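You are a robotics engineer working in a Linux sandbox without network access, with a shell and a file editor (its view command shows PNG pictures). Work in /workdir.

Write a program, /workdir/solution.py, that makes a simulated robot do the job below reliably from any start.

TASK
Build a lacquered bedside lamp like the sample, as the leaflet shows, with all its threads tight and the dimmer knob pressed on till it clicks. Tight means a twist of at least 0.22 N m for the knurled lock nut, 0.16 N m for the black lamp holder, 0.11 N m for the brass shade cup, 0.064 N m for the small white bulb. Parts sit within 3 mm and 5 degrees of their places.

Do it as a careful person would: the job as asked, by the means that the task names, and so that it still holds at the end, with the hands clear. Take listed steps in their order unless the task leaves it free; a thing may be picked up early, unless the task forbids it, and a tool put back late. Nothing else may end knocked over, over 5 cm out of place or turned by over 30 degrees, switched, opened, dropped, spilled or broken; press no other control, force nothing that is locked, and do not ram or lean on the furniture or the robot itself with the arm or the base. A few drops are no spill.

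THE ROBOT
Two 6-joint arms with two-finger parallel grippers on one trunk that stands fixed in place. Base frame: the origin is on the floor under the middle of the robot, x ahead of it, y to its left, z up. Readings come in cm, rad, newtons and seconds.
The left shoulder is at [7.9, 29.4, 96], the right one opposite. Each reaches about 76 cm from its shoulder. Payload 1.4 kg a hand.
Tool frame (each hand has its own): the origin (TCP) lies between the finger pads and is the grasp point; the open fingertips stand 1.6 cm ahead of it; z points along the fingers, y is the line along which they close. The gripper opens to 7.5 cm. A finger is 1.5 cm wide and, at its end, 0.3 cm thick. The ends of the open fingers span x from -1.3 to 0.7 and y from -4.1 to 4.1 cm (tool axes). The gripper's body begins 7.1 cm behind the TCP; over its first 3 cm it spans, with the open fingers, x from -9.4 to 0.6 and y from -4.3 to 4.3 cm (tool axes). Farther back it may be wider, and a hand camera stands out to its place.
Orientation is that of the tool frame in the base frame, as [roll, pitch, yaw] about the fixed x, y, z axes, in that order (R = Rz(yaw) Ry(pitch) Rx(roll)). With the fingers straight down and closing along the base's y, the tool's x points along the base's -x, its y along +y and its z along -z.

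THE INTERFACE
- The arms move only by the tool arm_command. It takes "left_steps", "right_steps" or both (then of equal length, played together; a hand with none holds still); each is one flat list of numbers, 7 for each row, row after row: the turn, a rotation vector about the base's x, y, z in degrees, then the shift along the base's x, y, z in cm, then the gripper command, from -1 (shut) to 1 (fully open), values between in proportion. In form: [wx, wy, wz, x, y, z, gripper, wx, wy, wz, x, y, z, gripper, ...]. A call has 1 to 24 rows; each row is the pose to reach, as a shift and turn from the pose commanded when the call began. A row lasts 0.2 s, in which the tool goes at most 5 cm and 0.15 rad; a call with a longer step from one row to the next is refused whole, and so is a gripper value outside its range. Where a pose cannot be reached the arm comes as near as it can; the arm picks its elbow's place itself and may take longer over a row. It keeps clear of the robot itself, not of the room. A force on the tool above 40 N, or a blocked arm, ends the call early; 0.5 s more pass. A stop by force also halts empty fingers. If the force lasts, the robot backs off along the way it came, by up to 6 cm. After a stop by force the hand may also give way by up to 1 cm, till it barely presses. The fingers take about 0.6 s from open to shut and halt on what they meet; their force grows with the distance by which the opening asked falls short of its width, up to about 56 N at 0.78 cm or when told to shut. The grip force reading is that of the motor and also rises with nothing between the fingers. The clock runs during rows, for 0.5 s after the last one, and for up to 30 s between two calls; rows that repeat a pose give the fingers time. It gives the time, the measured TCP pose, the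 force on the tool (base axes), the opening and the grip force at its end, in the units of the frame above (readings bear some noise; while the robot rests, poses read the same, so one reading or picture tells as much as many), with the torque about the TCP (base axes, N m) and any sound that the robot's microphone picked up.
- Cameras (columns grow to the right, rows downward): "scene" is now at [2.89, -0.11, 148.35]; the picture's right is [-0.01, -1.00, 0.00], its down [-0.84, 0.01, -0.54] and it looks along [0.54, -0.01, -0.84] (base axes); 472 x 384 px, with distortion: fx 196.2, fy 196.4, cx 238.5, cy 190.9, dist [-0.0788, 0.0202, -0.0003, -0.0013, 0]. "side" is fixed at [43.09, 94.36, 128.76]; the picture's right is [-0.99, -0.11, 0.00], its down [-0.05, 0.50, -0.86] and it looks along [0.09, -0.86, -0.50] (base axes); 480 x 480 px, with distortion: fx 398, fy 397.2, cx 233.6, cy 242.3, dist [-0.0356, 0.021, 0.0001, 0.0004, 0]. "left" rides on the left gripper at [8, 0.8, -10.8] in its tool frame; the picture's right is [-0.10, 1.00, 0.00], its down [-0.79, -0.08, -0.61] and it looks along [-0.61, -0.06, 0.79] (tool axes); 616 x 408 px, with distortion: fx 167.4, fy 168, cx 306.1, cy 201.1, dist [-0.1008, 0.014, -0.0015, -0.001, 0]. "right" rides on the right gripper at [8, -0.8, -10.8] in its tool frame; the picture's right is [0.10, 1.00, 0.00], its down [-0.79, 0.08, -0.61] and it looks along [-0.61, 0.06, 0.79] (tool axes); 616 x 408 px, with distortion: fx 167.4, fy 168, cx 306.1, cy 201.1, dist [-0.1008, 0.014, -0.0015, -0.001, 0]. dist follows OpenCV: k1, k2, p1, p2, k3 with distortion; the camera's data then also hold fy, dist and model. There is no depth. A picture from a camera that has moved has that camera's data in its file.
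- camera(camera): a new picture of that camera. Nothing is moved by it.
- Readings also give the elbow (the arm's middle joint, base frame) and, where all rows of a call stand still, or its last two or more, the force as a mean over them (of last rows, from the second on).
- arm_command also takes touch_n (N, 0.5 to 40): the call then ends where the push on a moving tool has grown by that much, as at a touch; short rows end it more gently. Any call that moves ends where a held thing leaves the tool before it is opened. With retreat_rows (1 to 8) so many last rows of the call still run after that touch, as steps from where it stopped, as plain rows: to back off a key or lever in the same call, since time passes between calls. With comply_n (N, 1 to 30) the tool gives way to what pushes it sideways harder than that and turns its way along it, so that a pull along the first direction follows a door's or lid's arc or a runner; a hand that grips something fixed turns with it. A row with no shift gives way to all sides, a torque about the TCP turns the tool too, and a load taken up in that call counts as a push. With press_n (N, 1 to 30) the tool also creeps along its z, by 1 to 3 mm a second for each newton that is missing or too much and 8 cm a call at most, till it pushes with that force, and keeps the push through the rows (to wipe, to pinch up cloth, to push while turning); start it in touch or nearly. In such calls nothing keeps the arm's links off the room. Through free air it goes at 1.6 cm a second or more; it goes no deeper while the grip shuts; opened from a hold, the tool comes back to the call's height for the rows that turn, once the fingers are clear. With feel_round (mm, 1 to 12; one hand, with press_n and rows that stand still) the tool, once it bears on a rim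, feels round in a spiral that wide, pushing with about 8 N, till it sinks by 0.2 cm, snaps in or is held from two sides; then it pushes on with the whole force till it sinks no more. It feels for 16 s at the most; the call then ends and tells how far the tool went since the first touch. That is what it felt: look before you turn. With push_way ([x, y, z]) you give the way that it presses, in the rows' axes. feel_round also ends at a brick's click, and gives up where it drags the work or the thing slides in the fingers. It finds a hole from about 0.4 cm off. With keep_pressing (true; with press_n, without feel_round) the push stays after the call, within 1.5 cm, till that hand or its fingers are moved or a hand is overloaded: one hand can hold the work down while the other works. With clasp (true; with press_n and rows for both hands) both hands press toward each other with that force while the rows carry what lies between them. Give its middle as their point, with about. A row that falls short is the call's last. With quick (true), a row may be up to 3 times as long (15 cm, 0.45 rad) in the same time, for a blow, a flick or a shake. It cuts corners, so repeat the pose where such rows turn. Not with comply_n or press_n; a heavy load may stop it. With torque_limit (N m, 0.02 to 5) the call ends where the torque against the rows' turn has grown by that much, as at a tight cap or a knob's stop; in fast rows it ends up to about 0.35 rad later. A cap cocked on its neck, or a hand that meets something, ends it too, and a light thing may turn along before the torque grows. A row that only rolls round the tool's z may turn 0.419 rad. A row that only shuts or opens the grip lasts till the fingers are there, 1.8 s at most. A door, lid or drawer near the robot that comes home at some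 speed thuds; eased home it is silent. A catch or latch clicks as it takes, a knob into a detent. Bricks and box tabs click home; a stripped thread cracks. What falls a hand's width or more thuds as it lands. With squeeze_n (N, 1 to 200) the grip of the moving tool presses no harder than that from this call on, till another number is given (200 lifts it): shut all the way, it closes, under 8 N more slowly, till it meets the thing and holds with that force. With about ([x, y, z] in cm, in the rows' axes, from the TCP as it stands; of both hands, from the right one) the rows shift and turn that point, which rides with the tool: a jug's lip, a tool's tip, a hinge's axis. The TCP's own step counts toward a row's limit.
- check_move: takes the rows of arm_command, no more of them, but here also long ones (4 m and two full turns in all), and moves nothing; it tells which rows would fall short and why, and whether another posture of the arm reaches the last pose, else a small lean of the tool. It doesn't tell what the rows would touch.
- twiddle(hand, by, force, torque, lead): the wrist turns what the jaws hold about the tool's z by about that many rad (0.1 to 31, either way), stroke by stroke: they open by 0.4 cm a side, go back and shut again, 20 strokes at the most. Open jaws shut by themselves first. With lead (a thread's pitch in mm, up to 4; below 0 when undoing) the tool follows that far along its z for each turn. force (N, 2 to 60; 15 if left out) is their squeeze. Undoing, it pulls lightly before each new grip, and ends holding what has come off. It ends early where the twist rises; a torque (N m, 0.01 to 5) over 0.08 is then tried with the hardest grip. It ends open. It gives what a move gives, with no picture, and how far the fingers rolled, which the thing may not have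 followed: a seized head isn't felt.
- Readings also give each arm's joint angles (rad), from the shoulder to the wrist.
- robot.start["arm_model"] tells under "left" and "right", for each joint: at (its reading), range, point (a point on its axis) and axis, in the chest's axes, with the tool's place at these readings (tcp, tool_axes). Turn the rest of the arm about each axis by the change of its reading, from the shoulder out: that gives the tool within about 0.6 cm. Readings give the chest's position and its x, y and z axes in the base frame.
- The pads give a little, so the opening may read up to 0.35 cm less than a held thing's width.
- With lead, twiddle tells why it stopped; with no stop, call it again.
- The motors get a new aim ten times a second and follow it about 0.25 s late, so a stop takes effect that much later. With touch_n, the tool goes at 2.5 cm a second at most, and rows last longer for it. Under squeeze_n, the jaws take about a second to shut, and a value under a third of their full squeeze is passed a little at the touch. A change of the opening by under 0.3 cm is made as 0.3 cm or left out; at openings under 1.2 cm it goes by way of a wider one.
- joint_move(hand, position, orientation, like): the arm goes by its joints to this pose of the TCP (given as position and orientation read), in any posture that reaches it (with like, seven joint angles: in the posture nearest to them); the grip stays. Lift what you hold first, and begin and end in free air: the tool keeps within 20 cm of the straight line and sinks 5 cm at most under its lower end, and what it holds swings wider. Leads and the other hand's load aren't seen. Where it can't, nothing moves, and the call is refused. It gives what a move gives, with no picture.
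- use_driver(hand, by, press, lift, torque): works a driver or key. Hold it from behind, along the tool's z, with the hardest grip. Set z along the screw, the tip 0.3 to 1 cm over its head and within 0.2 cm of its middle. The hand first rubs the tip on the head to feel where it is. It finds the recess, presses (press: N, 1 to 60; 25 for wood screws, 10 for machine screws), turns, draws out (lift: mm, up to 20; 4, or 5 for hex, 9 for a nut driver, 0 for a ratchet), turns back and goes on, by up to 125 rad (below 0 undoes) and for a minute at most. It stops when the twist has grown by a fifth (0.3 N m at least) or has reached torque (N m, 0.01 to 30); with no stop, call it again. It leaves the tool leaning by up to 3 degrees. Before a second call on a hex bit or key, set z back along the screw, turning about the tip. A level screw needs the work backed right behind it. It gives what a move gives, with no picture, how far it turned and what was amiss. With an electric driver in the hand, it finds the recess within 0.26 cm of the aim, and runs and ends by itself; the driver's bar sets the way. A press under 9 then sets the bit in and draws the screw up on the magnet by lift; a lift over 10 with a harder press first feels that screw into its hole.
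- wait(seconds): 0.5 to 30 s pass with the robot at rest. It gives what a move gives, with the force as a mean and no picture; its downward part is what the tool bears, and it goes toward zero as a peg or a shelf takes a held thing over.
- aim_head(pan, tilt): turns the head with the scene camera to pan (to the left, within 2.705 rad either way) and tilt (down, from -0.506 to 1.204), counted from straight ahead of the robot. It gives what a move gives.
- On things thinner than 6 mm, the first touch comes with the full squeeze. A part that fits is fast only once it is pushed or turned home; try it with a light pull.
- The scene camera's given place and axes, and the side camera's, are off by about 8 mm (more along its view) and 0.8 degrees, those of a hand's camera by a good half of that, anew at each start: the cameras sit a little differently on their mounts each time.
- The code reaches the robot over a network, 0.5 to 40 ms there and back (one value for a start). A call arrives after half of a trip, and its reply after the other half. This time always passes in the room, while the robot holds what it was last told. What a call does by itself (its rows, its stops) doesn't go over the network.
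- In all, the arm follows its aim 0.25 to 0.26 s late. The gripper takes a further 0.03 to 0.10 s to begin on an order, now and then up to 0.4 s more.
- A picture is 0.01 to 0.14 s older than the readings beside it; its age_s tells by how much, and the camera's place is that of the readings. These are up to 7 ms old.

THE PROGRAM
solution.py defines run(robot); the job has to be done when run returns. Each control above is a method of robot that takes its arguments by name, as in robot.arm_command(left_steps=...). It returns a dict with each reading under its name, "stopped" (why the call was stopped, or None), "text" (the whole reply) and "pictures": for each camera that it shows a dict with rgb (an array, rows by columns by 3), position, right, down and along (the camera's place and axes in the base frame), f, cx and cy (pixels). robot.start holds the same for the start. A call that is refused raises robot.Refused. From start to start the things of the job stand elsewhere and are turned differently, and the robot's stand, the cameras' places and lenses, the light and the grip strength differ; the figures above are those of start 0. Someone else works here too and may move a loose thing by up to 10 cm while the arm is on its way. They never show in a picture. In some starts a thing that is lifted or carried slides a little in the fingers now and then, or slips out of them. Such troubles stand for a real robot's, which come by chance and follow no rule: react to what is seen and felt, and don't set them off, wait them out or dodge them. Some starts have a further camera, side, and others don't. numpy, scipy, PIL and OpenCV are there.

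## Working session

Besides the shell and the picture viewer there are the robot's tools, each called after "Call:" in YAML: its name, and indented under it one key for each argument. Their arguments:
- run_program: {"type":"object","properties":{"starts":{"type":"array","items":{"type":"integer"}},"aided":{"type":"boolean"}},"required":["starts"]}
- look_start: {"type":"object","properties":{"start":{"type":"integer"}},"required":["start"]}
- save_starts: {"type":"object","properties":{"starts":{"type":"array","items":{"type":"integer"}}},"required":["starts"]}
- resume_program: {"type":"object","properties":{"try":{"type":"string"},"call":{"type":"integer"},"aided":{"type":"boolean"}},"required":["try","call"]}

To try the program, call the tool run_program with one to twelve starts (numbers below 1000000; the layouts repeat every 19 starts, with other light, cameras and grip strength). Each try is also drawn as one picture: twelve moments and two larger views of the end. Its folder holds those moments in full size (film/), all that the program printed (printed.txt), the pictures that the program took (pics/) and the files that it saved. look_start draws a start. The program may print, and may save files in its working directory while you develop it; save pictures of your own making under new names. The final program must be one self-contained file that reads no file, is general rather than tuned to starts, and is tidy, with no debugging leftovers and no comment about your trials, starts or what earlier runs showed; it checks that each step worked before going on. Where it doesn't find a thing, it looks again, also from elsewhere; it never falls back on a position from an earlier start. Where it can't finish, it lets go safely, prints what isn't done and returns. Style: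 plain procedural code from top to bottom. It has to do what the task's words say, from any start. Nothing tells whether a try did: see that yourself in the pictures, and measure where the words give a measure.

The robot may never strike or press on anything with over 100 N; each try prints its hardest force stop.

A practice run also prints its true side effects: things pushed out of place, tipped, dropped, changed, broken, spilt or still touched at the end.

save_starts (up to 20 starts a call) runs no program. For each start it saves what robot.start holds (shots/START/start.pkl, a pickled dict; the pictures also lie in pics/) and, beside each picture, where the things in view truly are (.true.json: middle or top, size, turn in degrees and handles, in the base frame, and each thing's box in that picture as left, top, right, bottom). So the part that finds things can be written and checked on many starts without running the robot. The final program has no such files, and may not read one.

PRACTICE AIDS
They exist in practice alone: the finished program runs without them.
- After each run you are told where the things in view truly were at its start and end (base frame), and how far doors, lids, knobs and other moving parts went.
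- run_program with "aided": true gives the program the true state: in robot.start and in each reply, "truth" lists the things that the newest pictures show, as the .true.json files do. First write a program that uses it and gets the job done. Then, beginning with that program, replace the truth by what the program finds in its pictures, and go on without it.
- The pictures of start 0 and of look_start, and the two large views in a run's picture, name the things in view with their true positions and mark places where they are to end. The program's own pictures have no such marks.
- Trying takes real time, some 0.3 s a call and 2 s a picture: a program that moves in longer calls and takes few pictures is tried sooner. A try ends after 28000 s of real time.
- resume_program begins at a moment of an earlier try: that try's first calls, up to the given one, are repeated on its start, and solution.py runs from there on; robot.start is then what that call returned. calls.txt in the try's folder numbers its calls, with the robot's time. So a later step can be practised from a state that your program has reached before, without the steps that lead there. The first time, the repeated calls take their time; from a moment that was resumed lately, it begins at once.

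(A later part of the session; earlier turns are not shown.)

```bash
cd /workdir && sed -n 301,560p src/30_vision.py
```

```text
def hiding(picture, kind, pose):
    """The known outlines within which that of a thing in this frame cannot be made out."""
    cloud, eye = apply(pose, clouds(kind)[0]), picture["pose"][:3, 3]
    distance, lowest = np.linalg.norm(cloud.mean(0) - eye), cloud[:, 2].min()
    return [line for colour, line in picture["known"] if colour == KINDS[kind][0]
            or line[0][:, 2].max() > lowest + 0.5 and np.linalg.norm(line[0] - eye, axis=1).min() < distance]


def fit_outline(pictures, kind, pose, freedom, reaches=(5, 3, 2, 1.5)):
    """Shifts and turns a frame, as the columns of freedom allow, till a thing of that kind fits the pictures.

    Gives how well it fits then, and the frame."""
    others = [hiding(picture, kind, pose) for picture in pictures]
    for reach in reaches:
        results = [compare(picture, kind, outlines(picture, kind, pose), lines, reach) for picture, lines in zip(pictures, others)]
        if not any(results):
            return 0.0, pose
        gaps, contrast, slopes = (np.concatenate(part) for part in zip(*filter(None, results)))
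        weights = trust(gaps, contrast, reach)
        if weights.mean() < 0.12:
            return 0.0, pose
        slopes = np.c_[slopes[:, :3], slopes[:, 3:] - np.cross(pose[:3, 3], slopes[:, :3])] @ freedom
        step = -freedom @ np.linalg.solve(slopes.T @ (slopes * weights[:, None]) + np.eye(6), slopes.T @ (weights * gaps))
        pose = frame(pose[:3, 3] + step[:3], turn(step[3:]) @ pose[:3, :3])
    return weights.sum() / (len(weights) + 15) * min(1, 0.2 + 1.5 * shows_colour(pictures, kind, pose)), pose


def best_of(fits):
    return max(fits, key=lambda fit: fit[0], default=(0.0, None))


def try_kind(pictures, kind, point):
    """Fits an upright thing on the table near a point. The sample differs from the bare base by its shade."""
    score, pose = fit_outline(pictures, kind, frame([*point[:2], TABLE]), np.diag([1.0, 1, 0, 0, 0, 0]))
    if kind in ("base", "sample") and score > 0 and not STATE["calibrated"]:
        shaded = colour_share(pictures, "yellow", apply(pose, np.linspace(21 * UP, 27 * UP, 10))) > 0.35
        score *= shaded == (kind == "sample")
    return score, pose


def follow_up(pictures, thing, sigma):
    """Looks round about a thing's believed place, in case it has moved by about sigma. Gives its new frame, or None."""
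    kind, carrier, pose = thing["kind"], carrier_of(thing)[0], room_pose(thing)[0]
    freedom = np.kron(np.eye(2), carrier[:3, :3]) * sigma
    for picture in pictures:
        picture["known"] = known_outlines(picture, thing)
    doubtful = thing.get("fallen") and thing["on"] in HANDS and len(pictures) > 1 and kind not in EITHER_WAY_UP
    near = fit_outline(pictures, kind, pose, 0.2 * freedom, (3, 2, 1.5))
    far = best_of(fit_outline(pictures, kind, start, freedom, (reach, reach, 5, 3, 2, 1.5))
                  for start in [pose] + [upside_down(kind, pose)] * bool(doubtful) for reach in (6, 12))
    log("    follow", thing["name"], near[0], far[0], (np.linalg.inv(pose) @ far[1])[:3, 2:].T.ravel(), level=2)  #D
    if far[0] > max(near[0] + 0.08, 0.25):
        log("  MOVED", thing["name"], near[0], far[0], far[1][:3, 3] - pose[:3, 3], far[1][:3, 2], level=0)  #D
        return np.linalg.inv(carrier) @ far[1]
    return None


def colour_votes(pictures, colour, layer):
    """For each point of a level layer, the share of the pictures that show a colour there which no known thing accounts for."""
    votes, count = np.zeros(layer.shape[:2], np.float32), 0.7
    for picture in pictures:
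        pixels, valid = seen_from_above(picture, layer, [
            line for own_colour, line in picture["known"] if own_colour == colour or line[0][:, 2].max() > layer[0, 0, 2]])
        masks = colour_masks(sample(picture["colours"], pixels))
        glossy_black = ~np.any([masks[name] for name in ("table", *HUES)], axis=0)
        votes += valid & (glossy_black if colour == "black" else masks[colour])
        count = count + valid
    return votes / count


def coloured_places(pictures, kind):
    """The points over the table, the likeliest first, round which a kind's colour shows that was not there at first."""
    grid, size, scores = GRID[::2, ::2] + np.array([0.6, 1.5, 3.0, 4.0])[:, None, None, None] * UP, radius_of(kind), []
    for layer in grid:
        now, before = (colour_votes(each, KINDS[kind][0], layer) for each in (pictures, STATE["first pictures"]))
        new = np.maximum(now - cv2.dilate(before, np.ones((3, 3))), 0) ** 2
        scores.append(cv2.GaussianBlur(new, (0, 0), size) - 0.6 * cv2.GaussianBlur(new, (0, 0), 4 * size))
    scores, places = np.array(scores), []
    while scores.max() > 0.04 and len(places) < 4:
        places.append(grid[np.unravel_index(scores.argmax(), scores.shape)])
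        scores[np.linalg.norm((grid - places[-1])[..., :2], axis=-1) < 1.5 * size + 1] = 0
    return places


def resting_pose(kind, point, tilt, heading, floor=TABLE):
    """The frame of a thing that lies on a floor with its middle over a point and its axis tilted toward a heading."""
    pose = frame(rotation=Rotation.from_euler("ZY", [heading, tilt], degrees=True).as_matrix())
    points = apply(pose, np.vstack(clouds(kind)))
    pose[:3, 3] = np.r_[point[:2] - 0.5 * height_of(kind) * pose[:2, 2], floor - points[:, 2].min()]
    return pose


def find_fallen(pictures, thing):
    """Looks for a thing in any way that it may have come to rest: upright, upside down, on its side, or on or against another."""
    kind, fits = thing["kind"], []
    for picture in pictures:
        picture["known"] = known_outlines(picture)
    flat, free = np.array([1, 1, 0, 0, 0, 0]), np.array([1, 1, 0.5, 0.15, 0.15, 0.15])
    for point in coloured_places(pictures, kind):
        views = [picture for picture in pictures if sample(picture["free"], project(picture, point + CIRCLE[::8])).all()]
        views = sorted(views, key=lambda picture: np.linalg.norm(picture["pose"][:3, 3] - point))[:8]
        floor = max(TABLE, point[2] - height_of(kind) / 2)
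        starts = [(resting_pose(kind, point, tilt, 0), flat, 0.03 * (tilt > 0)) for tilt in (0, 180)]
        starts += [(resting_pose(kind, point, tilt, 0, floor), free, 0.08 + 0.03 * (tilt > 0)) for tilt in (0, 180)]
        starts += [(resting_pose(kind, point, tilt, heading), free, 0.1) for tilt in (35, 90, 140) for heading in range(0, 360, 45)]
        for pose, freedom, doubt in starts:
            score, pose = fit_outline(views, kind, pose, np.diag(freedom), (7, 5, 4, 3, 2, 1.5))
            if points_of(thing, pose)[:, 2].min() > TABLE - 0.35:
                fits.append((score - doubt, pose, 0.3 * freedom))
    STATE["fits"] = fits  #D
    score, *found = best_of(fits)
    log("  fallen", thing["name"], score, found[0] is not None and (found[0][:3, 3], found[0][:3, 2]), level=0)  #D
    if score > 0.3:
        put(thing, *found)
        thing["fallen"] = True


def find_bulb(pictures, near=None):
    """The frame of the lying bulb, or None. It is bluer than the table and its shadow, and its cap is darker than its glass."""
    colours, valid = top_view(pictures, 1.3)
    light = colours.mean(2).clip(0.5, 1.3)
    blue = ((colours[..., 2] - colours[..., :2].mean(2)) / light).clip(-0.02, 0.07)
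    odd = (np.ptp(colours, axis=2) > 0.2).astype(np.float32) + 0.3 * ~valid
    if near is not None:
        odd += np.linalg.norm(GRID[..., :2] - near[:2], axis=2) > 7
    offsets, best = np.moveaxis(np.mgrid[-20:21, -20:21] * 0.25, 0, -1), (0.0, None)
    for heading in np.radians(np.arange(0, 360, 4)):
        along, across = offsets @ [np.cos(heading), np.sin(heading)], offsets @ [-np.sin(heading), np.cos(heading)]
        size = np.hypot(along / 2.0, across / 1.25)
        glass, cap = np.clip(5 - 5 * size, 0, 1), np.clip(2.8 - 4 * np.maximum(abs(along - 2.85), abs(across)), 0, 1)
        ring = ((size > 1.15) & (size < 1.9) | (np.hypot(along - 2.85, across) < 1.8)) & (np.hypot(along - 2.7, across) > 1.1) & (size > 1.15)
        glass, cap, ring = (part / part.sum() for part in (glass, cap, ring))
        score = sum(np.tanh(cv2.filter2D(image, -1, kernel) / scale) for image, kernel, scale in (
            (blue, glass - ring, 0.06), (blue, cap - ring, 0.08), (light, glass - ring, 0.4), (light, glass - cap, 0.5)))
        score -= 2 * cv2.filter2D(odd, -1, glass + ring)
        cell = np.unravel_index(score.argmax(), score.shape)
        if score[cell] > best[0]:
            weights = np.exp(30 * (score - score[cell]))
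            best = score[cell], lying_bulb((GRID * weights[..., None]).sum((0, 1)) / weights.sum(), heading)
    STATE["bulb score"] = best[0]  #D
    return best[1] if best[0] > 0.9 else None


def find_pin(pictures):
    """The frame of the knob's pin on the lamp's base, or None. Unlike a glare spot it stands out at one place in all pictures."""
    best, base = (0.0, None), room_pose(first("base"))[0]
    for heading in np.arange(125, 235, 0.5):
        pose, scores = frame(4.7 * level_way(heading) + 2.5 * UP), []
        for picture in pictures:
            line, = outlines(picture, "pin", base @ pose)
            if line is not None and sample(picture["free"], line[1]).all():
                middle = line[1].mean(0)
                inside, outside = (sample(picture["colours"], middle + size * (line[1] - middle))[0] for size in (0.55, 1.5))
                ground = np.median(outside, axis=0)
                scores.append(np.linalg.norm(inside - ground, axis=1).mean() - np.linalg.norm(outside - ground, axis=1).mean())
        score = np.sqrt(np.maximum(scores, 0)).sum() / (len(scores) + 1)
        best = max(best, (score, pose), key=lambda each: each[0])
    log("  pin", best[0], best[1] is not None and best[1][:3, 3])  #D
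    return best[1] if best[0] > 0.15 else None


def search(pictures, wanted):
    """Looks in the pictures for the wanted upright things, and places those that it finds."""
    kinds, fits, sites = sorted({thing["kind"] for thing in wanted}), [], []
    spots = [spot for spot in find_spots(pictures)
             if all(np.linalg.norm(spot["point"][:2] - other[:2]) > 1 for other in STATE["clutter"])]
    for picture in pictures:
        picture["known"] = known_outlines(picture)
    for kind in kinds:
        for spot in find_spots(pictures, 3.9) if kind == "shade" else spots:
            views = [p for p in pictures if p["pose"][2, 3] - TABLE > 0.35 * np.linalg.norm(p["pose"][:3, 3] - spot["point"])]
            glaring = spot["colour"] == "white" and kind in ("disc", "spacer", "nut", "cup")
            if (spot["colour"] in (KINDS[kind][0], "any") or glaring) and 0.5 < spot["radius"] / radius_of(kind) < 2:
                fits.append((*try_kind(views, kind, spot["point"]), kind))
    for score, pose, kind in sorted(fits, key=lambda fit: -fit[0]):
        gaps = [np.linalg.norm(site["place"] - pose[:3, 3]) for site in sites]
        near = [(gap, site) for gap, site in zip(gaps, sites) if gap < site["radius"] + 0.7 * radius_of(kind)]
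        if not near:
            sites.append({"place": pose[:3, 3], "radius": radius_of(kind), kind: (score, pose)})
        elif near[0][0] < 1.5:
            near[0][1].setdefault(kind, (score, pose))
    STATE["sites"] = sites if len(wanted) > 10 else STATE.get("sites")  #D
    scores = np.array([[site.get(thing["kind"], [0])[0] for site in sites] for thing in wanted]).reshape(len(wanted), -1)
    for row, column in zip(*linear_sum_assignment(scores, maximize=True)):
        if scores[row, column] > 0.25:
            put(wanted[row], sites[column][wanted[row]["kind"]][1], [0.5, 0.5, 0, 0, 0, 0])


def missing_things():
    return [thing for thing in THINGS if thing["anchor"] is None and thing["kind"] != "bulb"]


def fit_of(pictures, thing):
    """How well a thing's outline fitted the pictures when the belief was last adjusted to them."""
    matches = np.array([picture["match"].get(thing["name"], (0, 0)) for picture in pictures])
    return matches[:, 0] @ matches[:, 1] / (matches[:, 1].sum() + 5)


def first_sight(pictures):
    """Finds all things, and with them the errors of the arms and cameras."""
    THINGS[:] = [dict(name=f"{kind} {k}", kind=kind, level=level, anchor=None, on="table")
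                 for k, (kind, level) in enumerate(PARTS + [("base", 0), ("sample", 0)])]
    start = dict(BELIEF)
    align(pictures)
    for _ in range(2):
        for thing in THINGS:
            lose(thing)
        for _ in range(2):
            if missing_things():
                search(pictures, missing_things())
        size = len(start["mean"])
        mean, cov = BELIEF["mean"].copy(), BELIEF["cov"].copy()
        mean[:size], cov[:size, :size] = start["mean"], start["cov"]
        adjust(pictures, (4, 3, 2, 1.5), (mean, np.linalg.inv(cov)))
    place_bulb(pictures)
    known = obstacles()
    STATE["clutter"] = [[*spot["point"][:2], spot["radius"], TABLE + 2.3, TABLE] for spot in find_spots(pictures)
                        if spot["colour"] != "white" and room_around(spot["point"], known) > 1.5]
    for picture in pictures:
        picture["known"] = known_outlines(picture)
    STATE.update({"calibrated": True, "first pictures": pictures})


def place_bulb(pictures):
    bulb = first("bulb")
    if bulb["on"] == "table":
        lose(bulb)
        pose = find_bulb(pictures)
        if pose is not None:
            put(bulb, pose, [0] * 6)


def second_sight(pictures):
    """Finds out which things on the table are no longer where they were, and where they are now."""
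    before = [(thing, pose_of(thing)) for thing in placed_things() if thing["on"] == "table" and thing["kind"] != "bulb"]
    for thing, _ in before:
        loosen(thing["name"], [0.1, 0.1, 0, 0, 0, 0])
    adjust(pictures)
    for thing, _ in before:
        if fit_of(pictures, thing) < 0.3:
            log("  gone", thing["name"], fit_of(pictures, thing), level=0)  #D
            lose(thing)
    for thing in missing_things()[::-1]:
        if thing["level"]:
            find_fallen(pictures, thing)
        if thing["anchor"] is None:
            search(pictures, [thing])
    for thing, pose in before:
        if thing["anchor"] is None:
            put(thing, pose, [0.3, 0.3, 0, 0, 0, 0])
    adjust(pictures)
    place_bulb(pictures)
```

```bash
cd /workdir && cat src/40_moves.py
```

```text
# ---------------------------------------------------------------- moving the arms

class Trouble(Exception):
    """A step has not gone as it should."""


def send(hand, commands, **options):
    """Plays a list of motor commands."""
    arm = ARM[hand]
    rows, last = [], arm["command"]
    for q in commands:
        before, after = chain(hand, last)[0], chain(hand, q)[0]
        count = int(max(np.linalg.norm(after[:3, 3] - before[:3, 3]) / 4.6,
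                        np.linalg.norm(turn_of(after[:3, :3] @ before[:3, :3].T)) / 0.14)) + 1
        rows += list(np.linspace(last, q, count + 1)[1:])
        last = q
    for batch in np.array_split(rows, (len(rows) + 23) // 24):
        origin, steps = chain(hand, arm["command"])[0], []
        for q in batch:
            pose = chain(hand, q)[0]
            steps += [*np.degrees(turn_of(pose[:3, :3] @ origin[:3, :3].T)), *(pose[:3, 3] - origin[:3, 3]), arm["grip"]]
        try:
            reply = STATE["robot"].arm_command(**{hand + "_steps": [float(number) for number in steps]}, **options)
        except STATE["robot"].Refused as refusal:
            raise Trouble(f"a move was refused: {refusal}") from refusal
        read(reply)
        arm["command"] = batch[-1]
        if reply["stopped"] or "out of reach" in reply["text"]:
            for each in HANDS if reply["stopped"] else [hand]:
                hold_still(each)
            raise Trouble(reply["stopped"] or f"the {hand} arm fell short of its place")


def hold_still(hand):
    """After a call that ended early: sees to it that the commanded pose is the one that the arm is in."""
    arm, reply = ARM[hand], STATE["reply"]
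    arm["command"], arm["adrift"] = arm["motor"], True
    with contextlib.suppress(STATE["robot"].Refused):
        read(STATE["robot"].joint_move(hand=hand, position=list(reply[hand + "_position"]),
                                       orientation=list(reply[hand + "_orientation"]), like=list(reply[hand + "_joint angles"])))
        arm["adrift"] = False


def lead(hand, step):
    """By how much the commands have to lead the joints for them to move that way against their friction."""
    forward, backward = ARM[hand]["friction"]
    return np.where(step > 0, forward, -backward)


def follow(hand, path, rest=1, **options):
    """Sets the jaws as they are wanted, then takes the arm along a list of motor angles."""
    arm = ARM[hand]
    last, commands = arm["motor"], [arm["command"]]
    for q in path:
        moving = np.abs(q - last) > 0.0008
        commands.append(np.where(moving, q + lead(hand, q - last), commands[-1]))
        last = np.where(moving, q, last)
    send(hand, commands + commands[-1:] * rest, **options)


def eased(count):
    return (1 - np.cos(np.arange(1, count + 1) * np.pi / count)) / 2


def row_count(before, after, pace):
    distance, angle = np.linalg.norm(after[:3, 3] - before[:3, 3]), np.linalg.norm(turn_of(after[:3, :3] @ before[:3, :3].T))
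    return int(max(distance / 2.8, angle / 0.08) / pace) + 3


def sweep(hand, a, b):
    """A smooth path from one posture to another."""
    count = max(row_count(chain(hand, a)[0], chain(hand, b)[0], 1.0), int(np.abs(b - a).max() / 0.08) + 3)
    return a + eased(count)[:, None] * (b - a)


def trace(hand, poses, **options):
    """Takes the tool through a list of frames."""
    path = [ARM[hand]["motor"]]
    for pose in poses:
        path.append(reach(hand, pose, path[-1], 0.025))
        if path[-1] is None:
            raise Trouble(f"the {hand} arm cannot reach along its way")
    follow(hand, path[1:], **options)


def glide(hand, goal, pace=0.5):
    """Takes the tool to a frame along a straight line."""
    start = tool_now(hand)
    shift, twist = goal[:3, 3] - start[:3, 3], turn_of(goal[:3, :3] @ start[:3, :3].T)
    trace(hand, [frame(start[:3, 3] + share * shift, turn(share * twist) @ start[:3, :3])
                 for share in eased(row_count(start, goal, pace))])


def back_off(hand):
    glide(hand, tool_now(hand) @ frame([0, 0, -6]))


def relax(hand):
    """Commands the posture that the arm is in, so that friction holds it and it does not creep."""
    send(hand, [ARM[hand]["motor"]])


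def settle(hand, point, goal, across, upright, tries=14):
    """Brings a point that rides with the tool near enough to the goal, with as few joints as will do.

    Joints jump when they break loose, so for a small step a joint backs off and comes again. Friction holds the others."""
    arm, scale = ARM[hand], 1 / np.array([across, across, upright])
    for _ in range(tries):
        place = apply(tool_now(hand), point)
        error = (goal - place) * scale
        log("    settle", goal - place, (arm["command"] - arm["motor"]) * 1000, level=2)  #D
        if max(np.hypot(*error[:2]), abs(error[2])) < 1:
            return True
        _, axes, points = chain(hand, arm["motor"])
        levers = np.cross(axes, place - points) * scale
        for joints in ([3], [4], [3, 4], [1], [1, 3], [1, 4], [1, 3, 4]):
            step = np.zeros(6)
            step[joints] = np.linalg.lstsq(levers[joints].T, error, rcond=None)[0]
            if np.linalg.norm(error - step @ levers) < 0.7:
                break
        moving, small = step != 0, (step != 0) & (np.abs(step) < 0.5 * FRICTION)
        way, target = np.where(small, 1, np.sign(step)), arm["motor"] + step
        command = target + moving * lead(hand, way)
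        back = np.where(small, target + 1.9 * lead(hand, -way), arm["motor"])
        send(hand, [back, back] * int(small.any()) + [(back + 3 * command) / 4, command, command])
        lag = np.clip(way * (command - arm["motor"]), 0.5 * FRICTION, 1.8 * FRICTION)
        for k in joints:
            arm["friction"][int(way[k] < 0), k] += 0.3 * (lag[k] - arm["friction"][int(way[k] < 0), k])
    return False


def sink(hand, depth):
    """Lowers the tool by the shoulder alone, which bears only lightly on whatever is in the way."""
    arm = ARM[hand]
    tool, axes, points = chain(hand, arm["motor"])
    step = -depth / np.cross(axes[1], tool[:3, 3] - points[1])[2] * np.eye(6)[1]
    command = arm["motor"] + lead(hand, step) * np.eye(6)[1]
    send(hand, [command + share * step for share in (0, 0.4, 0.8, 1, 1)])


def wiggle(hand, size):
    """Circles the wrist's commands, so that a thing that bears lightly on a rim slides about on it."""
    arm = ARM[hand]
    middle = arm["command"] + [0, 0, 0, 0.012, 0, 0]
    circle = [middle + size * min(1, 0.4 + angle / 8) * np.array([0, 0, 0, 0.045 * np.sin(angle), 0.033 * np.cos(angle), 0])
              for angle in np.arange(0, 13, np.pi / 3)]
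    send(hand, circle + [arm["command"]])


def grip_for(width):
    return float(np.clip(width / 3.75 - 1, -1, 1))


def set_jaws(hand, width, **options):
    """Opens or shuts the fingers to a width."""
    arm = ARM[hand]
    if np.abs(arm["command"] - arm["motor"]).max() > 0.005:
        relax(hand)
    arm["grip"] = grip_for(width)
    send(hand, [arm["command"]] * 2, **options)


# ---------------------------------------------------------------- keeping clear

def spread(corners, count):
    """Points along all lines between the corners."""
    a, b = np.triu_indices(len(corners), 1)
    return np.vstack([corners, *np.linspace(corners[a], corners[b], count + 2)[1:-1]])


def hand_points(hand, width):
    """Points all over a hand and what it holds, in the tool frame."""
    pieces = [spread(piece, 4) for piece in fingers(width)] + [spread(piece, 2) for piece in BODY]
    for thing in placed_things():
        if thing["on"] == hand:
            pieces += [apply(pose_of(thing), cloud[::4]) for cloud in clouds(thing["kind"])]
    return np.vstack(pieces)


def arm_cylinders(hand, q):
    """Upright cylinders that hold an arm in this posture."""
    tool, _, joints = chain(hand, q + value(hand + " offset"), stand_of(hand))
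    places = np.vstack([apply(tool, [[0, 0, 0], [-2, 0, -4], [-4.5, 0, -8], [8.9, 0, -12]]), joints[4:], np.linspace(joints[1], joints[3], 8),
                        np.linspace(joints[2], joints[3], 5)])
    radii = np.r_[4, 5, 5.5, 2.5, np.full(len(places) - 4, 5.0)]
    return np.c_[places[:, :2], radii, places[:, 2] + radii, places[:, 2] - radii]


def other(hand):
    return HANDS[hand == "left"]


def clearance(hand, q, points, cylinders, floor=TABLE):
    """How far an arm in this posture keeps from the cylinders and the table."""
    tool, _, joints = chain(hand, q + value(hand + " offset"), stand_of(hand))
    spine = np.vstack([np.linspace(joints[k], joints[k + 1], count) for k, count in ((2, 8), (3, 3), (4, 3))])
    places = np.vstack([apply(tool, points), spine])
    thickness = np.r_[np.zeros(len(points)), np.full(len(spine), 4.5)]
    beside = np.hypot(places[:, :1] - cylinders[:, 0], places[:, 1:2] - cylinders[:, 1]) - cylinders[:, 2]
    beyond = np.maximum(places[:, 2:] - cylinders[:, 3], cylinders[:, 4] - places[:, 2:])
    gaps = np.minimum(np.maximum(beside, beyond).min(1, initial=99), places[:, 2] - floor)
    offsets = places[:len(points)] - joints[0]
    return min((gaps - thickness).min(), np.maximum(np.hypot(*offsets.T[:2]) - 15, offsets[:, 2] - 3).min())


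def find_way(hand, goal, room):
    """Postures from the present one to the goal with a clear way between them, or None."""
    arm, cylinders = ARM[hand], np.vstack([obstacles(), arm_cylinders(other(hand), ARM[other(hand)]["motor"])])
    start, points = arm["motor"], hand_points(hand, max(arm["width"], 3.75 * (arm["grip"] + 1)))
    ends = [(chain(hand, q)[0][:3, 3], clearance(hand, q, points, cylinders) - 0.3) for q in (start, goal)]

    def is_clear(a, b):
        for q in np.linspace(a, b, int(np.abs(b - a).max() / 0.035) + 3)[1:-1]:
            place = chain(hand, q)[0][:3, 3]
            if clearance(hand, q, points, cylinders) < min(room, *(gap + 0.2 * np.linalg.norm(place - end) for end, gap in ends)):
                return False
        return True

    if is_clear(start, goal):
        return [start, goal]
    chance, (low, high) = STATE["chance"], arm["range"].T
    scatter = chance.uniform(0.1, 0.7, (600, 1)) * chance.normal(size=(600, 6)) * [0.5, 1, 1, 0.7, 0.3, 0.1]
    vias = np.clip(start + chance.uniform(size=(600, 1)) * (goal - start) + scatter, low + [0.1, 0.1, 0.5, 0.1, 0.5, 0.1], high - 0.1)
    for via in sorted(vias, key=lambda q: np.linalg.norm(q - start) + np.linalg.norm(q - goal)):
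        if chain(hand, via)[0][0, 3] > 20 and clearance(hand, via, points, cylinders) > room and is_clear(via, goal) and is_clear(start, via):
            log("    via", chain(hand, via)[0][:3, 3], level=2)  #D
            return [start, via, goal]
    return None


def arms_gap(hand, goal):
    return clearance(hand, goal, hand_points(hand, 7.5), arm_cylinders(other(hand), ARM[other(hand)]["motor"]), 0)


def travel(hand, goal, room=3.0):
    """Takes an arm to a posture along a clear way; for the working arm the other one makes room."""
    if goal is None:
        raise Trouble(f"the {hand} arm cannot reach its place")
    way = find_way(hand, goal, room) if arms_gap(hand, goal) > 1 else None
    if way is None and hand == STATE["busy"]:
        park(other(hand))
    way = way or find_way(hand, goal, room) or find_way(hand, goal, 1.0)
    if way is None:
        raise Trouble(f"the {hand} arm finds no clear way")
    follow(hand, [q for a, b in zip(way, way[1:]) for q in sweep(hand, a, b)])
    if ARM[hand].get("adrift"):
        hold_still(hand)


def shoulder_bearing(hand, point):
    """The heading from an arm's shoulder to a point, in degrees."""
    return heading_of(point - apply(ARM[hand]["chest"], ARM[hand]["point"][0]))


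def hand_heading(hand):
    return wrapped(heading_of(tool_now(hand)[:3, 1]) - 90)


def side_of(hand):
    return 1 if hand == "left" else -1


def within_reach(hand, goal):
    return np.linalg.norm(apply(goal, [-4, 0, -13]) - apply(ARM[hand]["chest"], ARM[hand]["point"][1])) < 62


def posture_for(hand, goal):
    """Motor angles for a tool frame with the elbow up, or None."""
    return reach(hand, goal, np.array([-np.radians(shoulder_bearing(hand, goal[:3, 3])), 0.9, 1.3, 0.5, 1.57, 0]))


def side_pose(hand, x, y, z, tilt, heading):
    """A tool frame as given for the left hand, mirrored for the right one."""
    return hand_pose([x, y * side_of(hand), z], tilt, heading * side_of(hand))


def parking_posture(hand):
    return posture_for(hand, side_pose(hand, 22, 42, 99, 10, -15))


def is_parked(hand):
    return np.abs(parking_posture(hand) - ARM[hand]["motor"]).max() < 0.15


def park(hand):
    if not is_parked(hand):
        travel(hand, parking_posture(hand))
```

```bash
cd /workdir && cat src/50_pick.py
```

```text
# ---------------------------------------------------------------- looking

# Places of the left hand from which the table is looked over: x, y, z, tilt and heading.
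VIEWS = [(36, 40, 97, 5, 5), (46, 36, 97, 20, -15), (46, 20, 98, 40, 15), (42, 9, 97, 20, -10), (33, 14, 97, 0, -45),
         (46, 28, 99, 45, -40), (22, 42, 99, 10, -15)]
# By how much a thing may have moved unseen: on the table, between the fingers, and as it was let go on the lamp.
SHIFT, SLIDE, TOPPLE = [1.0, 1.0, 0, 0, 0, 0], [0.4, 0, 0.4, 0, 0.15, 0], [0.3, 0.3, 0.3, 0.1, 0.1, 0]


def whim(size):
    """Nothing at the first try; later something by chance, so that a step is not tried twice in just the same way."""
    return np.multiply(size, STATE["chance"].uniform(-1, 1, np.shape(size))) * (STATE["retries"] > 0)


def photograph(camera):
    return develop(STATE["robot"].camera(camera=camera)["pictures"][camera], camera)


def look(cameras, suspects=(), reaches=(4, 2.5, 1.5)):
    """Takes pictures and fits the belief to them. The suspects are things that may have moved, each with by how much."""
    forget_wobbles()
    pictures = [photograph(camera) for camera in cameras]
    before = dict(BELIEF)
    adjust(pictures, reaches)
    for thing, sigma in suspects:
        pose = follow_up(pictures, thing, sigma)
        if pose is not None:
            BELIEF.update(before)
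            put(thing, pose, 0.3 * np.array(sigma), thing["on"])
            before = dict(BELIEF)
            adjust(pictures, reaches)
    keep_pictures(pictures)  #D
    return pictures


def is_clear(hand, goal, room):
    return goal is not None and clearance(hand, goal, hand_points(hand, 7.5), obstacles()) > room


def survey():
    """Looks over the whole table with all cameras."""
    for hand in HANDS:
        park(hand)
    forget_wobbles()
    pictures = [photograph("scene")]
    for hand in HANDS:
        STATE["busy"], ARM[hand]["grip"] = hand, 1.0
        for view in VIEWS:
            goal = posture_for(hand, side_pose(hand, *(view + whim([3, 3, 0, 5, 10]))))
            if is_clear(hand, goal, 2.5):
                travel(hand, goal)
                pictures.append(photograph(hand))
        park(hand)
    (second_sight if STATE["calibrated"] else first_sight)(pictures)
    keep_pictures(pictures[:1], pictures)  #D


def watch(hand, point):
    """Brings a hand to where its camera sees both a point on the lamp and the lamp's base, from its own side."""
    point = np.r_[point[:2], np.clip(point[2], TABLE + 8, TABLE + 23)]
    for back, swing in ((10, 15), (12, 15), (14, 0), (18, 0)):
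        heading = shoulder_bearing(hand, point) - swing * side_of(hand)
        goal = posture_for(hand, hand_pose(point - back * level_way(heading) + 1.5 * UP, 40, heading))
        if is_clear(hand, goal, 1.0) and arms_gap(hand, goal) > 1.5:
            log("    watch", back, swing, arms_gap(hand, goal), level=2)  #D
            break
    if goal is None or np.abs(goal - ARM[hand]["motor"]).max() > 0.08:
        ARM[hand]["grip"] = 1.0
        travel(hand, goal)
        relax(hand)


# ---------------------------------------------------------------- choosing a grip

# For each kind: the width between the fingers, and the height over its foot of its waist, where the fingers take it.
GRIPS = {"cone": (5.6, 0.35), "disc": (4.7, 0.42), "red bead": (4.0, 0.9), "green bead": (4.0, 0.9), "blue bead": (4.0, 0.9),
         "spacer": (2.5, 0.4), "vase": (5.3, 1.2), "neck": (3.6, 0.4), "nut": (2.9, 0.43), "holder": (3.0, 0.8),
         "cup": (5.6, 0.8), "bulb": (2.65, 3.3), "shade": (4.9, 3.9), "crown": (5.5, 1.0), "knob": (1.9, 0.95)}
# The least and the best tilt of the tool for putting a thing on.
LEANS = {**dict.fromkeys(GRIPS, (20, 42)), "bulb": (47, 75), "shade": (24, 52), "crown": (24, 48), "knob": (45, 50)}


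def waist_of(thing):
    return apply(room_pose(thing)[0], GRIPS[thing["kind"]][1] * UP)


def grip_pose(thing, tilt, heading):
    """The tool frame in which the fingertips reach a little past a thing's waist, but the hand keeps above what it rests on."""
    waist, lowest = waist_of(thing), points_of(thing, room_pose(thing)[0])[:, 2].min()
    floor = TABLE if lowest < TABLE + 0.4 else lowest + 0.15 * (thing["on"] == "table")
    corner, middle = (0.7 if tilt > 0 else -0.5), 0.1 + 0.6 * np.tanh(tilt / 20)
    height = max(waist[2] - 0.6, floor + 0.13) + (corner - middle) * np.sin(np.radians(tilt))
    ahead = np.interp(tilt, [-30, 0, 45, 65], [-0.1, 0, 0.1, 0.45]) * level_way(heading)
    tool = hand_pose([*(waist + ahead)[:2], height], tilt, heading) @ frame([-middle, 0, -1.6])
    return raised(tool, max(0, 0.45 - body_height(tool)))


def body_height(tool):
    return apply(tool, np.vstack(BODY))[:, 2].min() - TABLE


def drawn_up(tool, height):
    """A frame that is higher, and a little drawn back to spare the arm's reach."""
    return frame(height * (UP - 0.25 * tool[:3, 2] * [1, 1, 0])) @ tool


def hover_pose(thing, tool):
    return drawn_up(tool, points_of(thing, room_pose(thing)[0])[:, 2].max() - waist_of(thing)[2] + 3)


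def held_frame(thing, tool):
    """A thing's frame in the tool's, once the jaws have shut on it and brought it square between them."""
    held, waist = np.linalg.inv(tool) @ room_pose(thing)[0], GRIPS[thing["kind"]][1] * UP
    middle, axis = apply(held, waist) * [1, 0, 1], held[:3, 2] * [1, 0, 1]
    axis /= np.linalg.norm(axis)
    held = frame(middle, np.c_[np.cross([0, 1, 0], axis), [0, 1, 0], axis]) @ frame(-waist)
    return upside_down(thing["kind"], held) if thing["kind"] in EITHER_WAY_UP and axis.sum() > 0 else held


def lean_of(held):
    """The tilt of the tool at which a thing, held in that frame of the tool's, is upright."""
    return np.degrees(np.arctan2(-held[0, 2], -held[2, 2]))


def upright_pose(held, foot, heading):
    """The tool frame that holds a thing upright with its foot there."""
    rotation = hand_pose([0, 0, 0], lean_of(held), heading)[:3, :3]
    rotation = turn(np.cross(rotation @ held[:3, 2], UP)) @ rotation
    return frame(foot - rotation @ held[:3, 3], rotation)


def lamp_top():
    """The height of all that is built so far."""
    return max([ROD_TOP] + [pose_of(thing)[2, 3] + height_of(thing["kind"]) for thing in THINGS if thing["on"] == "base"])


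def approach_pose(hand, thing, held):
    """The tool frame in which a held thing is upright a little over where it goes on."""
    if thing["kind"] == "knob":
        return upright_pose(held, pin_top() + 1.5 * UP, heading_of(on_lamp(0) - pin_top()) - 15 * side_of(hand))
    return upright_pose(held, on_lamp(lamp_top() + 2), shoulder_bearing(hand, on_lamp(0)))


def pin_top():
    return apply(room_pose(first("pin"))[0], height_of("pin") * UP)


def grip_options(thing):
    """The ways in which a hand may take a thing: a first cost, the lean that it gives, and hand, tilt, heading and opening."""
    kind, waist, axis, options = thing["kind"], waist_of(thing), room_pose(thing)[0][:3, 2], []
    for hand in HANDS:
        bearing = shoulder_bearing(hand, waist)
        bias = 0.3 * (hand != STATE["busy"]) + max(0, -bearing * side_of(hand) - 50) / 10 + whim(0.5)
        swings = np.arange(-96, 97, 12) if abs(axis[2]) > 0.9 else np.arange(-180, 180, 12)
        for heading in [*(bearing + swings), heading_of(axis), heading_of(-axis)]:
            skew, pitch = abs(axis @ level_way(heading + 90)), np.degrees(np.arctan2(axis @ level_way(heading), axis[2]))
            cost = bias + abs(wrapped(heading - bearing)) / 40 + 4 * skew + 8 * skew ** 2 + whim(0.4)
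            width = GRIPS[kind][0] + 4 * skew ** 2
            for tilt in [*range(-42, 42, 4), *range(42, 61, 2)] if skew < 0.2 or kind == "bulb" else ():
                lean = (tilt + pitch + 45) % 180 - 45 if kind in EITHER_WAY_UP else wrapped(tilt + pitch)
                options += [(cost + extra, lean, (hand, tilt, heading, min(width + slack, 7.5))) for extra, slack in ((0, 1.8), (0.8, 1.0))]
    return options


def strain(q):
    """What it costs that an arm is nearly stretched out in this posture; endless if there is none."""
    return np.inf if q is None else 5 * max(0, 0.8 - q[2])


def grip_cost(thing, cylinders, hand, tilt, heading, opening):
    """What it costs that an arm is stretched or close to other things in this grip; endless where it cannot be."""
    tool = grip_pose(thing, tilt, heading)
    deep_enough = apply(tool, FINGER)[:, 2].min() < waist_of(thing)[2] - 0.1
    low = posture_for(hand, tool) if deep_enough and within_reach(hand, tool) else None
    if low is None:
        return np.inf
    gap = min(body_height(tool), clearance(hand, low, hand_points(hand, opening), cylinders, 0))
    if gap < -0.1 - 0.05 * STATE["retries"]:
        return np.inf
    return 4 * max(0, 1.2 - gap) + 30 * max(0, 0.3 - gap) + strain(reach(hand, hover_pose(thing, tool), low))


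def cheapest(options, further_cost, limit):
    """The option that costs least, though under the limit, once its further cost is added; or None."""
    best = None
    for cost, option in sorted(options, key=lambda each: each[0]):
        if cost >= limit:
            break
        cost += further_cost(*option)
        if cost < limit:
            limit, best = cost, option
    STATE["cost"] = limit  #D
    return best


def plan_grip(thing):
    """The grip with which a thing can best be put on straight away, or None."""
    (least, best), cylinders = LEANS[thing["kind"]], obstacles([thing["name"]])

    def further_cost(hand, tilt, heading, opening):
        cost = grip_cost(thing, cylinders, hand, tilt, heading, opening)
        if cost < np.inf:
            tool = approach_pose(hand, thing, held_frame(thing, grip_pose(thing, tilt, heading)))
            turned = turn_about(on_lamp(0), -np.radians(FLAT) * UP) @ tool if thing["kind"] in THREADS else tool
            cost += max(strain(posture_for(hand, tool)), strain(posture_for(hand, turned)))
        return cost

    return cheapest([(cost + abs(lean - best) / 10, grip) for cost, lean, grip in grip_options(thing) if least < lean < 96],
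                    further_cost, 5)


def free_spots(thing, hand):
    """Places on the table with room around them and handy for that hand, the best first."""
    cylinders, shoulder = obstacles([thing["name"]]), apply(ARM[hand]["chest"], ARM[hand]["point"][0])
    spots = np.array([[x, y, TABLE] for x in range(36, 55, 3) for y in range(-42, 43, 3)])
    gaps = np.array([room_around(spot, cylinders) for spot in spots])
    costs = np.abs(np.linalg.norm((spots - shoulder)[:, :2], axis=1) - 39) / 4 - np.minimum(gaps, 9) + whim(np.ones(len(spots)))
    return [spots[k] for k in np.argsort(costs) if gaps[k] > radius_of(thing["kind"]) + 2][:8]


def setting_pose(thing, held, spot, tilt, heading):
    """The tool frame in which a held thing is over a spot and it or the hand all but touches the table."""
    tool = hand_pose(spot, tilt, heading)
    lowest = min(points_of(thing, tool @ held)[:, 2].min(), apply(tool, FINGER)[:, 2].min())
    shift = (spot - apply(tool @ held, GRIPS[thing["kind"]][1] * UP)) * [1, 1, 0]
    return frame(shift + max(TABLE + 0.1 - lowest, 0.7 - body_height(tool)) * UP) @ tool


def resting_tilt(thing, lean):
    """The tilt of the tool at which a thing held with this lean would rest on the table: upright, or on its side for the bulb."""
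    return lean - 90 * np.sign(lean) * (thing["kind"] == "bulb")


def plan_setting(thing, hand, held):
    """The tool frame in which a hand can best set a held thing down, so that it is handy next time; or None."""
    lean, cylinders, options = lean_of(held), obstacles([thing["name"]]), []
    level, points, spots = resting_tilt(thing, lean), hand_points(hand, GRIPS[thing["kind"]][0] + 1.4), free_spots(thing, hand)
    for tilt in {np.clip(level, -64, 80), *range(-64, 81, 8)}:
        drop = points_of(thing, setting_pose(thing, held, TABLE * UP, tilt, 0) @ held)[:, 2].min() - TABLE
        for rank, spot in enumerate(spots):
            for swing in range(-120, 121, 30):
                awkward = abs(wrapped(swing + 180 * (lean < 0))) / 30 if thing["kind"] == "bulb" else abs(swing) / 60
                options.append((abs(level - tilt) / 8 + drop + awkward + rank / 8, (spot, tilt, shoulder_bearing(hand, spot) + swing)))

    def further_cost(*setting):
        tool = setting_pose(thing, held, *setting)
        low = posture_for(hand, tool) if within_reach(hand, tool) else None
        return strain(reach(hand, drawn_up(tool, 4), low)) if low is not None and clearance(hand, low, points, cylinders, 0) > 1 else np.inf

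    setting = cheapest(options, further_cost, 20)
    log("  setting", thing["name"], hand, "lean", lean, setting, STATE["cost"])  #D
    return setting and setting_pose(thing, held, *setting)


def plan_shift(thing, leave_out=()):
    """The grip with which a thing can best be taken and set down elsewhere, or None."""
    cylinders, options = obstacles([thing["name"], *leave_out]), []
    for cost, lean, grip in grip_options(thing):
        level = resting_tilt(thing, lean)
        handy = abs(level) / 20 + 2 * (lean < 0) if thing["kind"] == "bulb" else abs(level - np.clip(level, -40, 52)) / 4
        options.append((cost + handy + abs(grip[1] - 20) / 100, grip))
    return cheapest(options, lambda *grip: grip_cost(thing, cylinders, *grip), 40)


# ---------------------------------------------------------------- picking up and setting down

def come_down(hand, goal):
    """Brings the tool from just above onto a point, along the shoulder's arc."""
    tool, axes, points = chain(hand, ARM[hand]["motor"])
    arc = np.cross(axes[1], tool[:3, 3] - points[1])
    settle(hand, np.zeros(3), goal + 0.7 * arc / arc[2], 0.2, 0.3)
    settle(hand, np.zeros(3), goal, 0.17, 0.15)


def check_place(hand, thing):
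    """Looks at a thing from close by, to see that it is still there and just where."""
    if (thing["kind"], thing["on"]) == ("bulb", "table"):
        near = waist_of(thing)
        lose(thing)
        pose = find_bulb(look([hand], reaches=(7, 4, 2.5, 1.5)), near)
        log("  bulb", STATE["bulb score"], near, pose is not None and (apply(pose, 3.6 * UP), heading_of(pose[:3, 2])))  #D
        if pose is None:
            raise Trouble("the bulb is not where it was")
        put(thing, pose, [0] * 6)
        return
    loosen(thing["name"], [0.1, 0.1, 0, 0, 0, 0])
    picture, = look([hand], [(thing, SHIFT)], (7, 4, 2.5, 1.5))
    pose = room_pose(thing)[0]
    fit = fit_outline([picture], thing["kind"], pose, np.zeros((6, 6)), (1.5,))[0]
    hidden = covered(outlines(picture, thing["kind"], pose)[0][1], [line for _, line in picture["known"]], 2.0).mean()
    log("  hover", picture["match"].get(thing["name"]), fit, hidden, value(thing["name"])[:2], shows_colour([picture], thing["kind"], pose))  #D
    if hidden < 0.6 and fit < 0.15:
        lose(thing)
        raise Trouble(f"the {thing['kind']} is not where it was")


def grips(hand, thing):
    """Whether the shut fingers have the thing between them. The lying bulb may also be taken by its ends."""
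    spare = 3.5 if thing["kind"] == "bulb" and thing["on"] != "base" else 0.5
    return -0.4 < ARM[hand]["width"] - GRIPS[thing["kind"]][0] < spare


def take_hold(hand, thing, squeeze):
    set_jaws(hand, 0, squeeze_n=squeeze)
    if not grips(hand, thing):
        log("  width", ARM[hand]["width"], level=0)  #D
        lose(thing)
        raise Trouble(f"the fingers did not shut on the {thing['kind']}")


def lift(hand, thing):
    """Lifts the held thing straight up, off the table or clear of the lamp."""
    pose, tool = room_pose(thing)[0], tool_now(hand)
    glide(hand, raised(tool, max(on_lamp(lamp_top() + 1.5)[2] - pose[2, 3], 0.5)) if off_axis(pose) < 2 else drawn_up(tool, 4))


def pick(thing, hand, tilt, heading, opening):
    """Takes a thing and lifts it. Tells whether it did; not if the thing is found to lie otherwise than thought."""
    pose = room_pose(thing)[0]
    STATE["busy"], ARM[hand]["grip"] = hand, grip_for(opening)
    log("  pick", thing["name"], hand, tilt, heading - shoulder_bearing(hand, pose[:3, 3]), opening, STATE["cost"], pose[:3, 3], pose[:3, 2])  #D
    travel(hand, posture_for(hand, hover_pose(thing, grip_pose(thing, tilt, heading))))
    check_place(hand, thing)
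    change = np.linalg.inv(pose) @ room_pose(thing)[0]
    if change[2, 2] < 0.93 or np.linalg.norm(apply(change, GRIPS[thing["kind"]][1] * UP) - GRIPS[thing["kind"]][1] * UP) > 2:
        return False
    glide(hand, drawn_up(grip_pose(thing, tilt, heading), 0.7))
    picture, = look([hand], [(thing, SHIFT)] * (thing["kind"] != "bulb"))
    log("  low", picture["match"].get(thing["name"]), value(thing["name"])[:2])  #D
    come_down(hand, grip_pose(thing, tilt, heading)[:3, 3])
    take_hold(hand, thing, 25 if thing["kind"] in ("bulb", "shade") else 40)
    sigma = [0.1, 0.05, 0.1, 0.005, 0.01, 0.005] if abs(pose[2, 2]) > 0.99 else [0.2, 0.15, 0.2, 0.04, 0.03, 0.04]
    put(thing, held_frame(thing, tool_now(hand)), sigma, hand)
    log("  gripped", ARM[hand]["width"], STATE["reply"][hand + "_gripper_force"], pose_of(thing)[:3, 3], pose_of(thing)[:3, 2])  #D
    lift(hand, thing)
    picture, = look([hand])
    log("  lifted", picture["match"].get(thing["name"]), ARM[hand]["width"], value(thing["name"]))  #D
    return True


def set_down(hand, thing):
    """Sets a held thing down on a free spot of the table. One that is let go aslant has to be looked for again."""
    tool = plan_setting(thing, hand, pose_of(thing))
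    if tool is None:
        raise Trouble(f"there is no place to set the {thing['kind']} down")
    travel(hand, posture_for(hand, drawn_up(tool, 4)))
    glide(hand, raised(tool, 0.7))
    come_down(hand, tool[:3, 3])
    pose, waist = room_pose(thing)[0], waist_of(thing)
    set_jaws(hand, ARM[hand]["width"] + 1.4)
    if thing["kind"] == "bulb":
        put(thing, lying_bulb(waist, np.radians(heading_of(-pose[:3, 2]))), [0] * 6)
    elif pose[2, 2] > 0.95 and pose[2, 3] < TABLE + 1.5:
        put(thing, frame([*pose[:2, 3], TABLE]), [0.2, 0.2, 0, 0, 0, 0])
    else:
        lose(thing)
    glide(hand, drawn_up(tool_now(hand), 4))


def in_the_way(thing):
    """The neighbour that keeps the hands from a thing, and the grip with which it can be shifted."""
    loose = [each for each in placed_things() if each["level"] and each["on"] == "table" and each is not thing]
    for neighbour in sorted(loose, key=lambda each: np.linalg.norm(waist_of(each) - waist_of(thing)))[:4]:
        grip = plan_shift(thing, [neighbour["name"]]) and plan_shift(neighbour)
        if grip:
            return neighbour, grip
    raise Trouble(f"no hand can take the {thing['kind']}")


def fetch(thing):
    """Gets a thing into a hand that can put it on, by way of a handier place on the table if need be. Gives that hand."""
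    for _ in range(7):
        if thing["anchor"] is None:
            raise Trouble(f"the {thing['kind']} is not to be seen")
        grip = plan_grip(thing)
        if grip:
            if pick(thing, *grip):
                return grip[0]
            continue
        grip = plan_shift(thing)
        shifted, grip = (thing, grip) if grip else in_the_way(thing)
        if pick(shifted, *grip):
            set_down(grip[0], shifted)
            if shifted["anchor"] is None:
                survey()
    raise Trouble(f"no hand gets a good hold of the {thing['kind']}")
```

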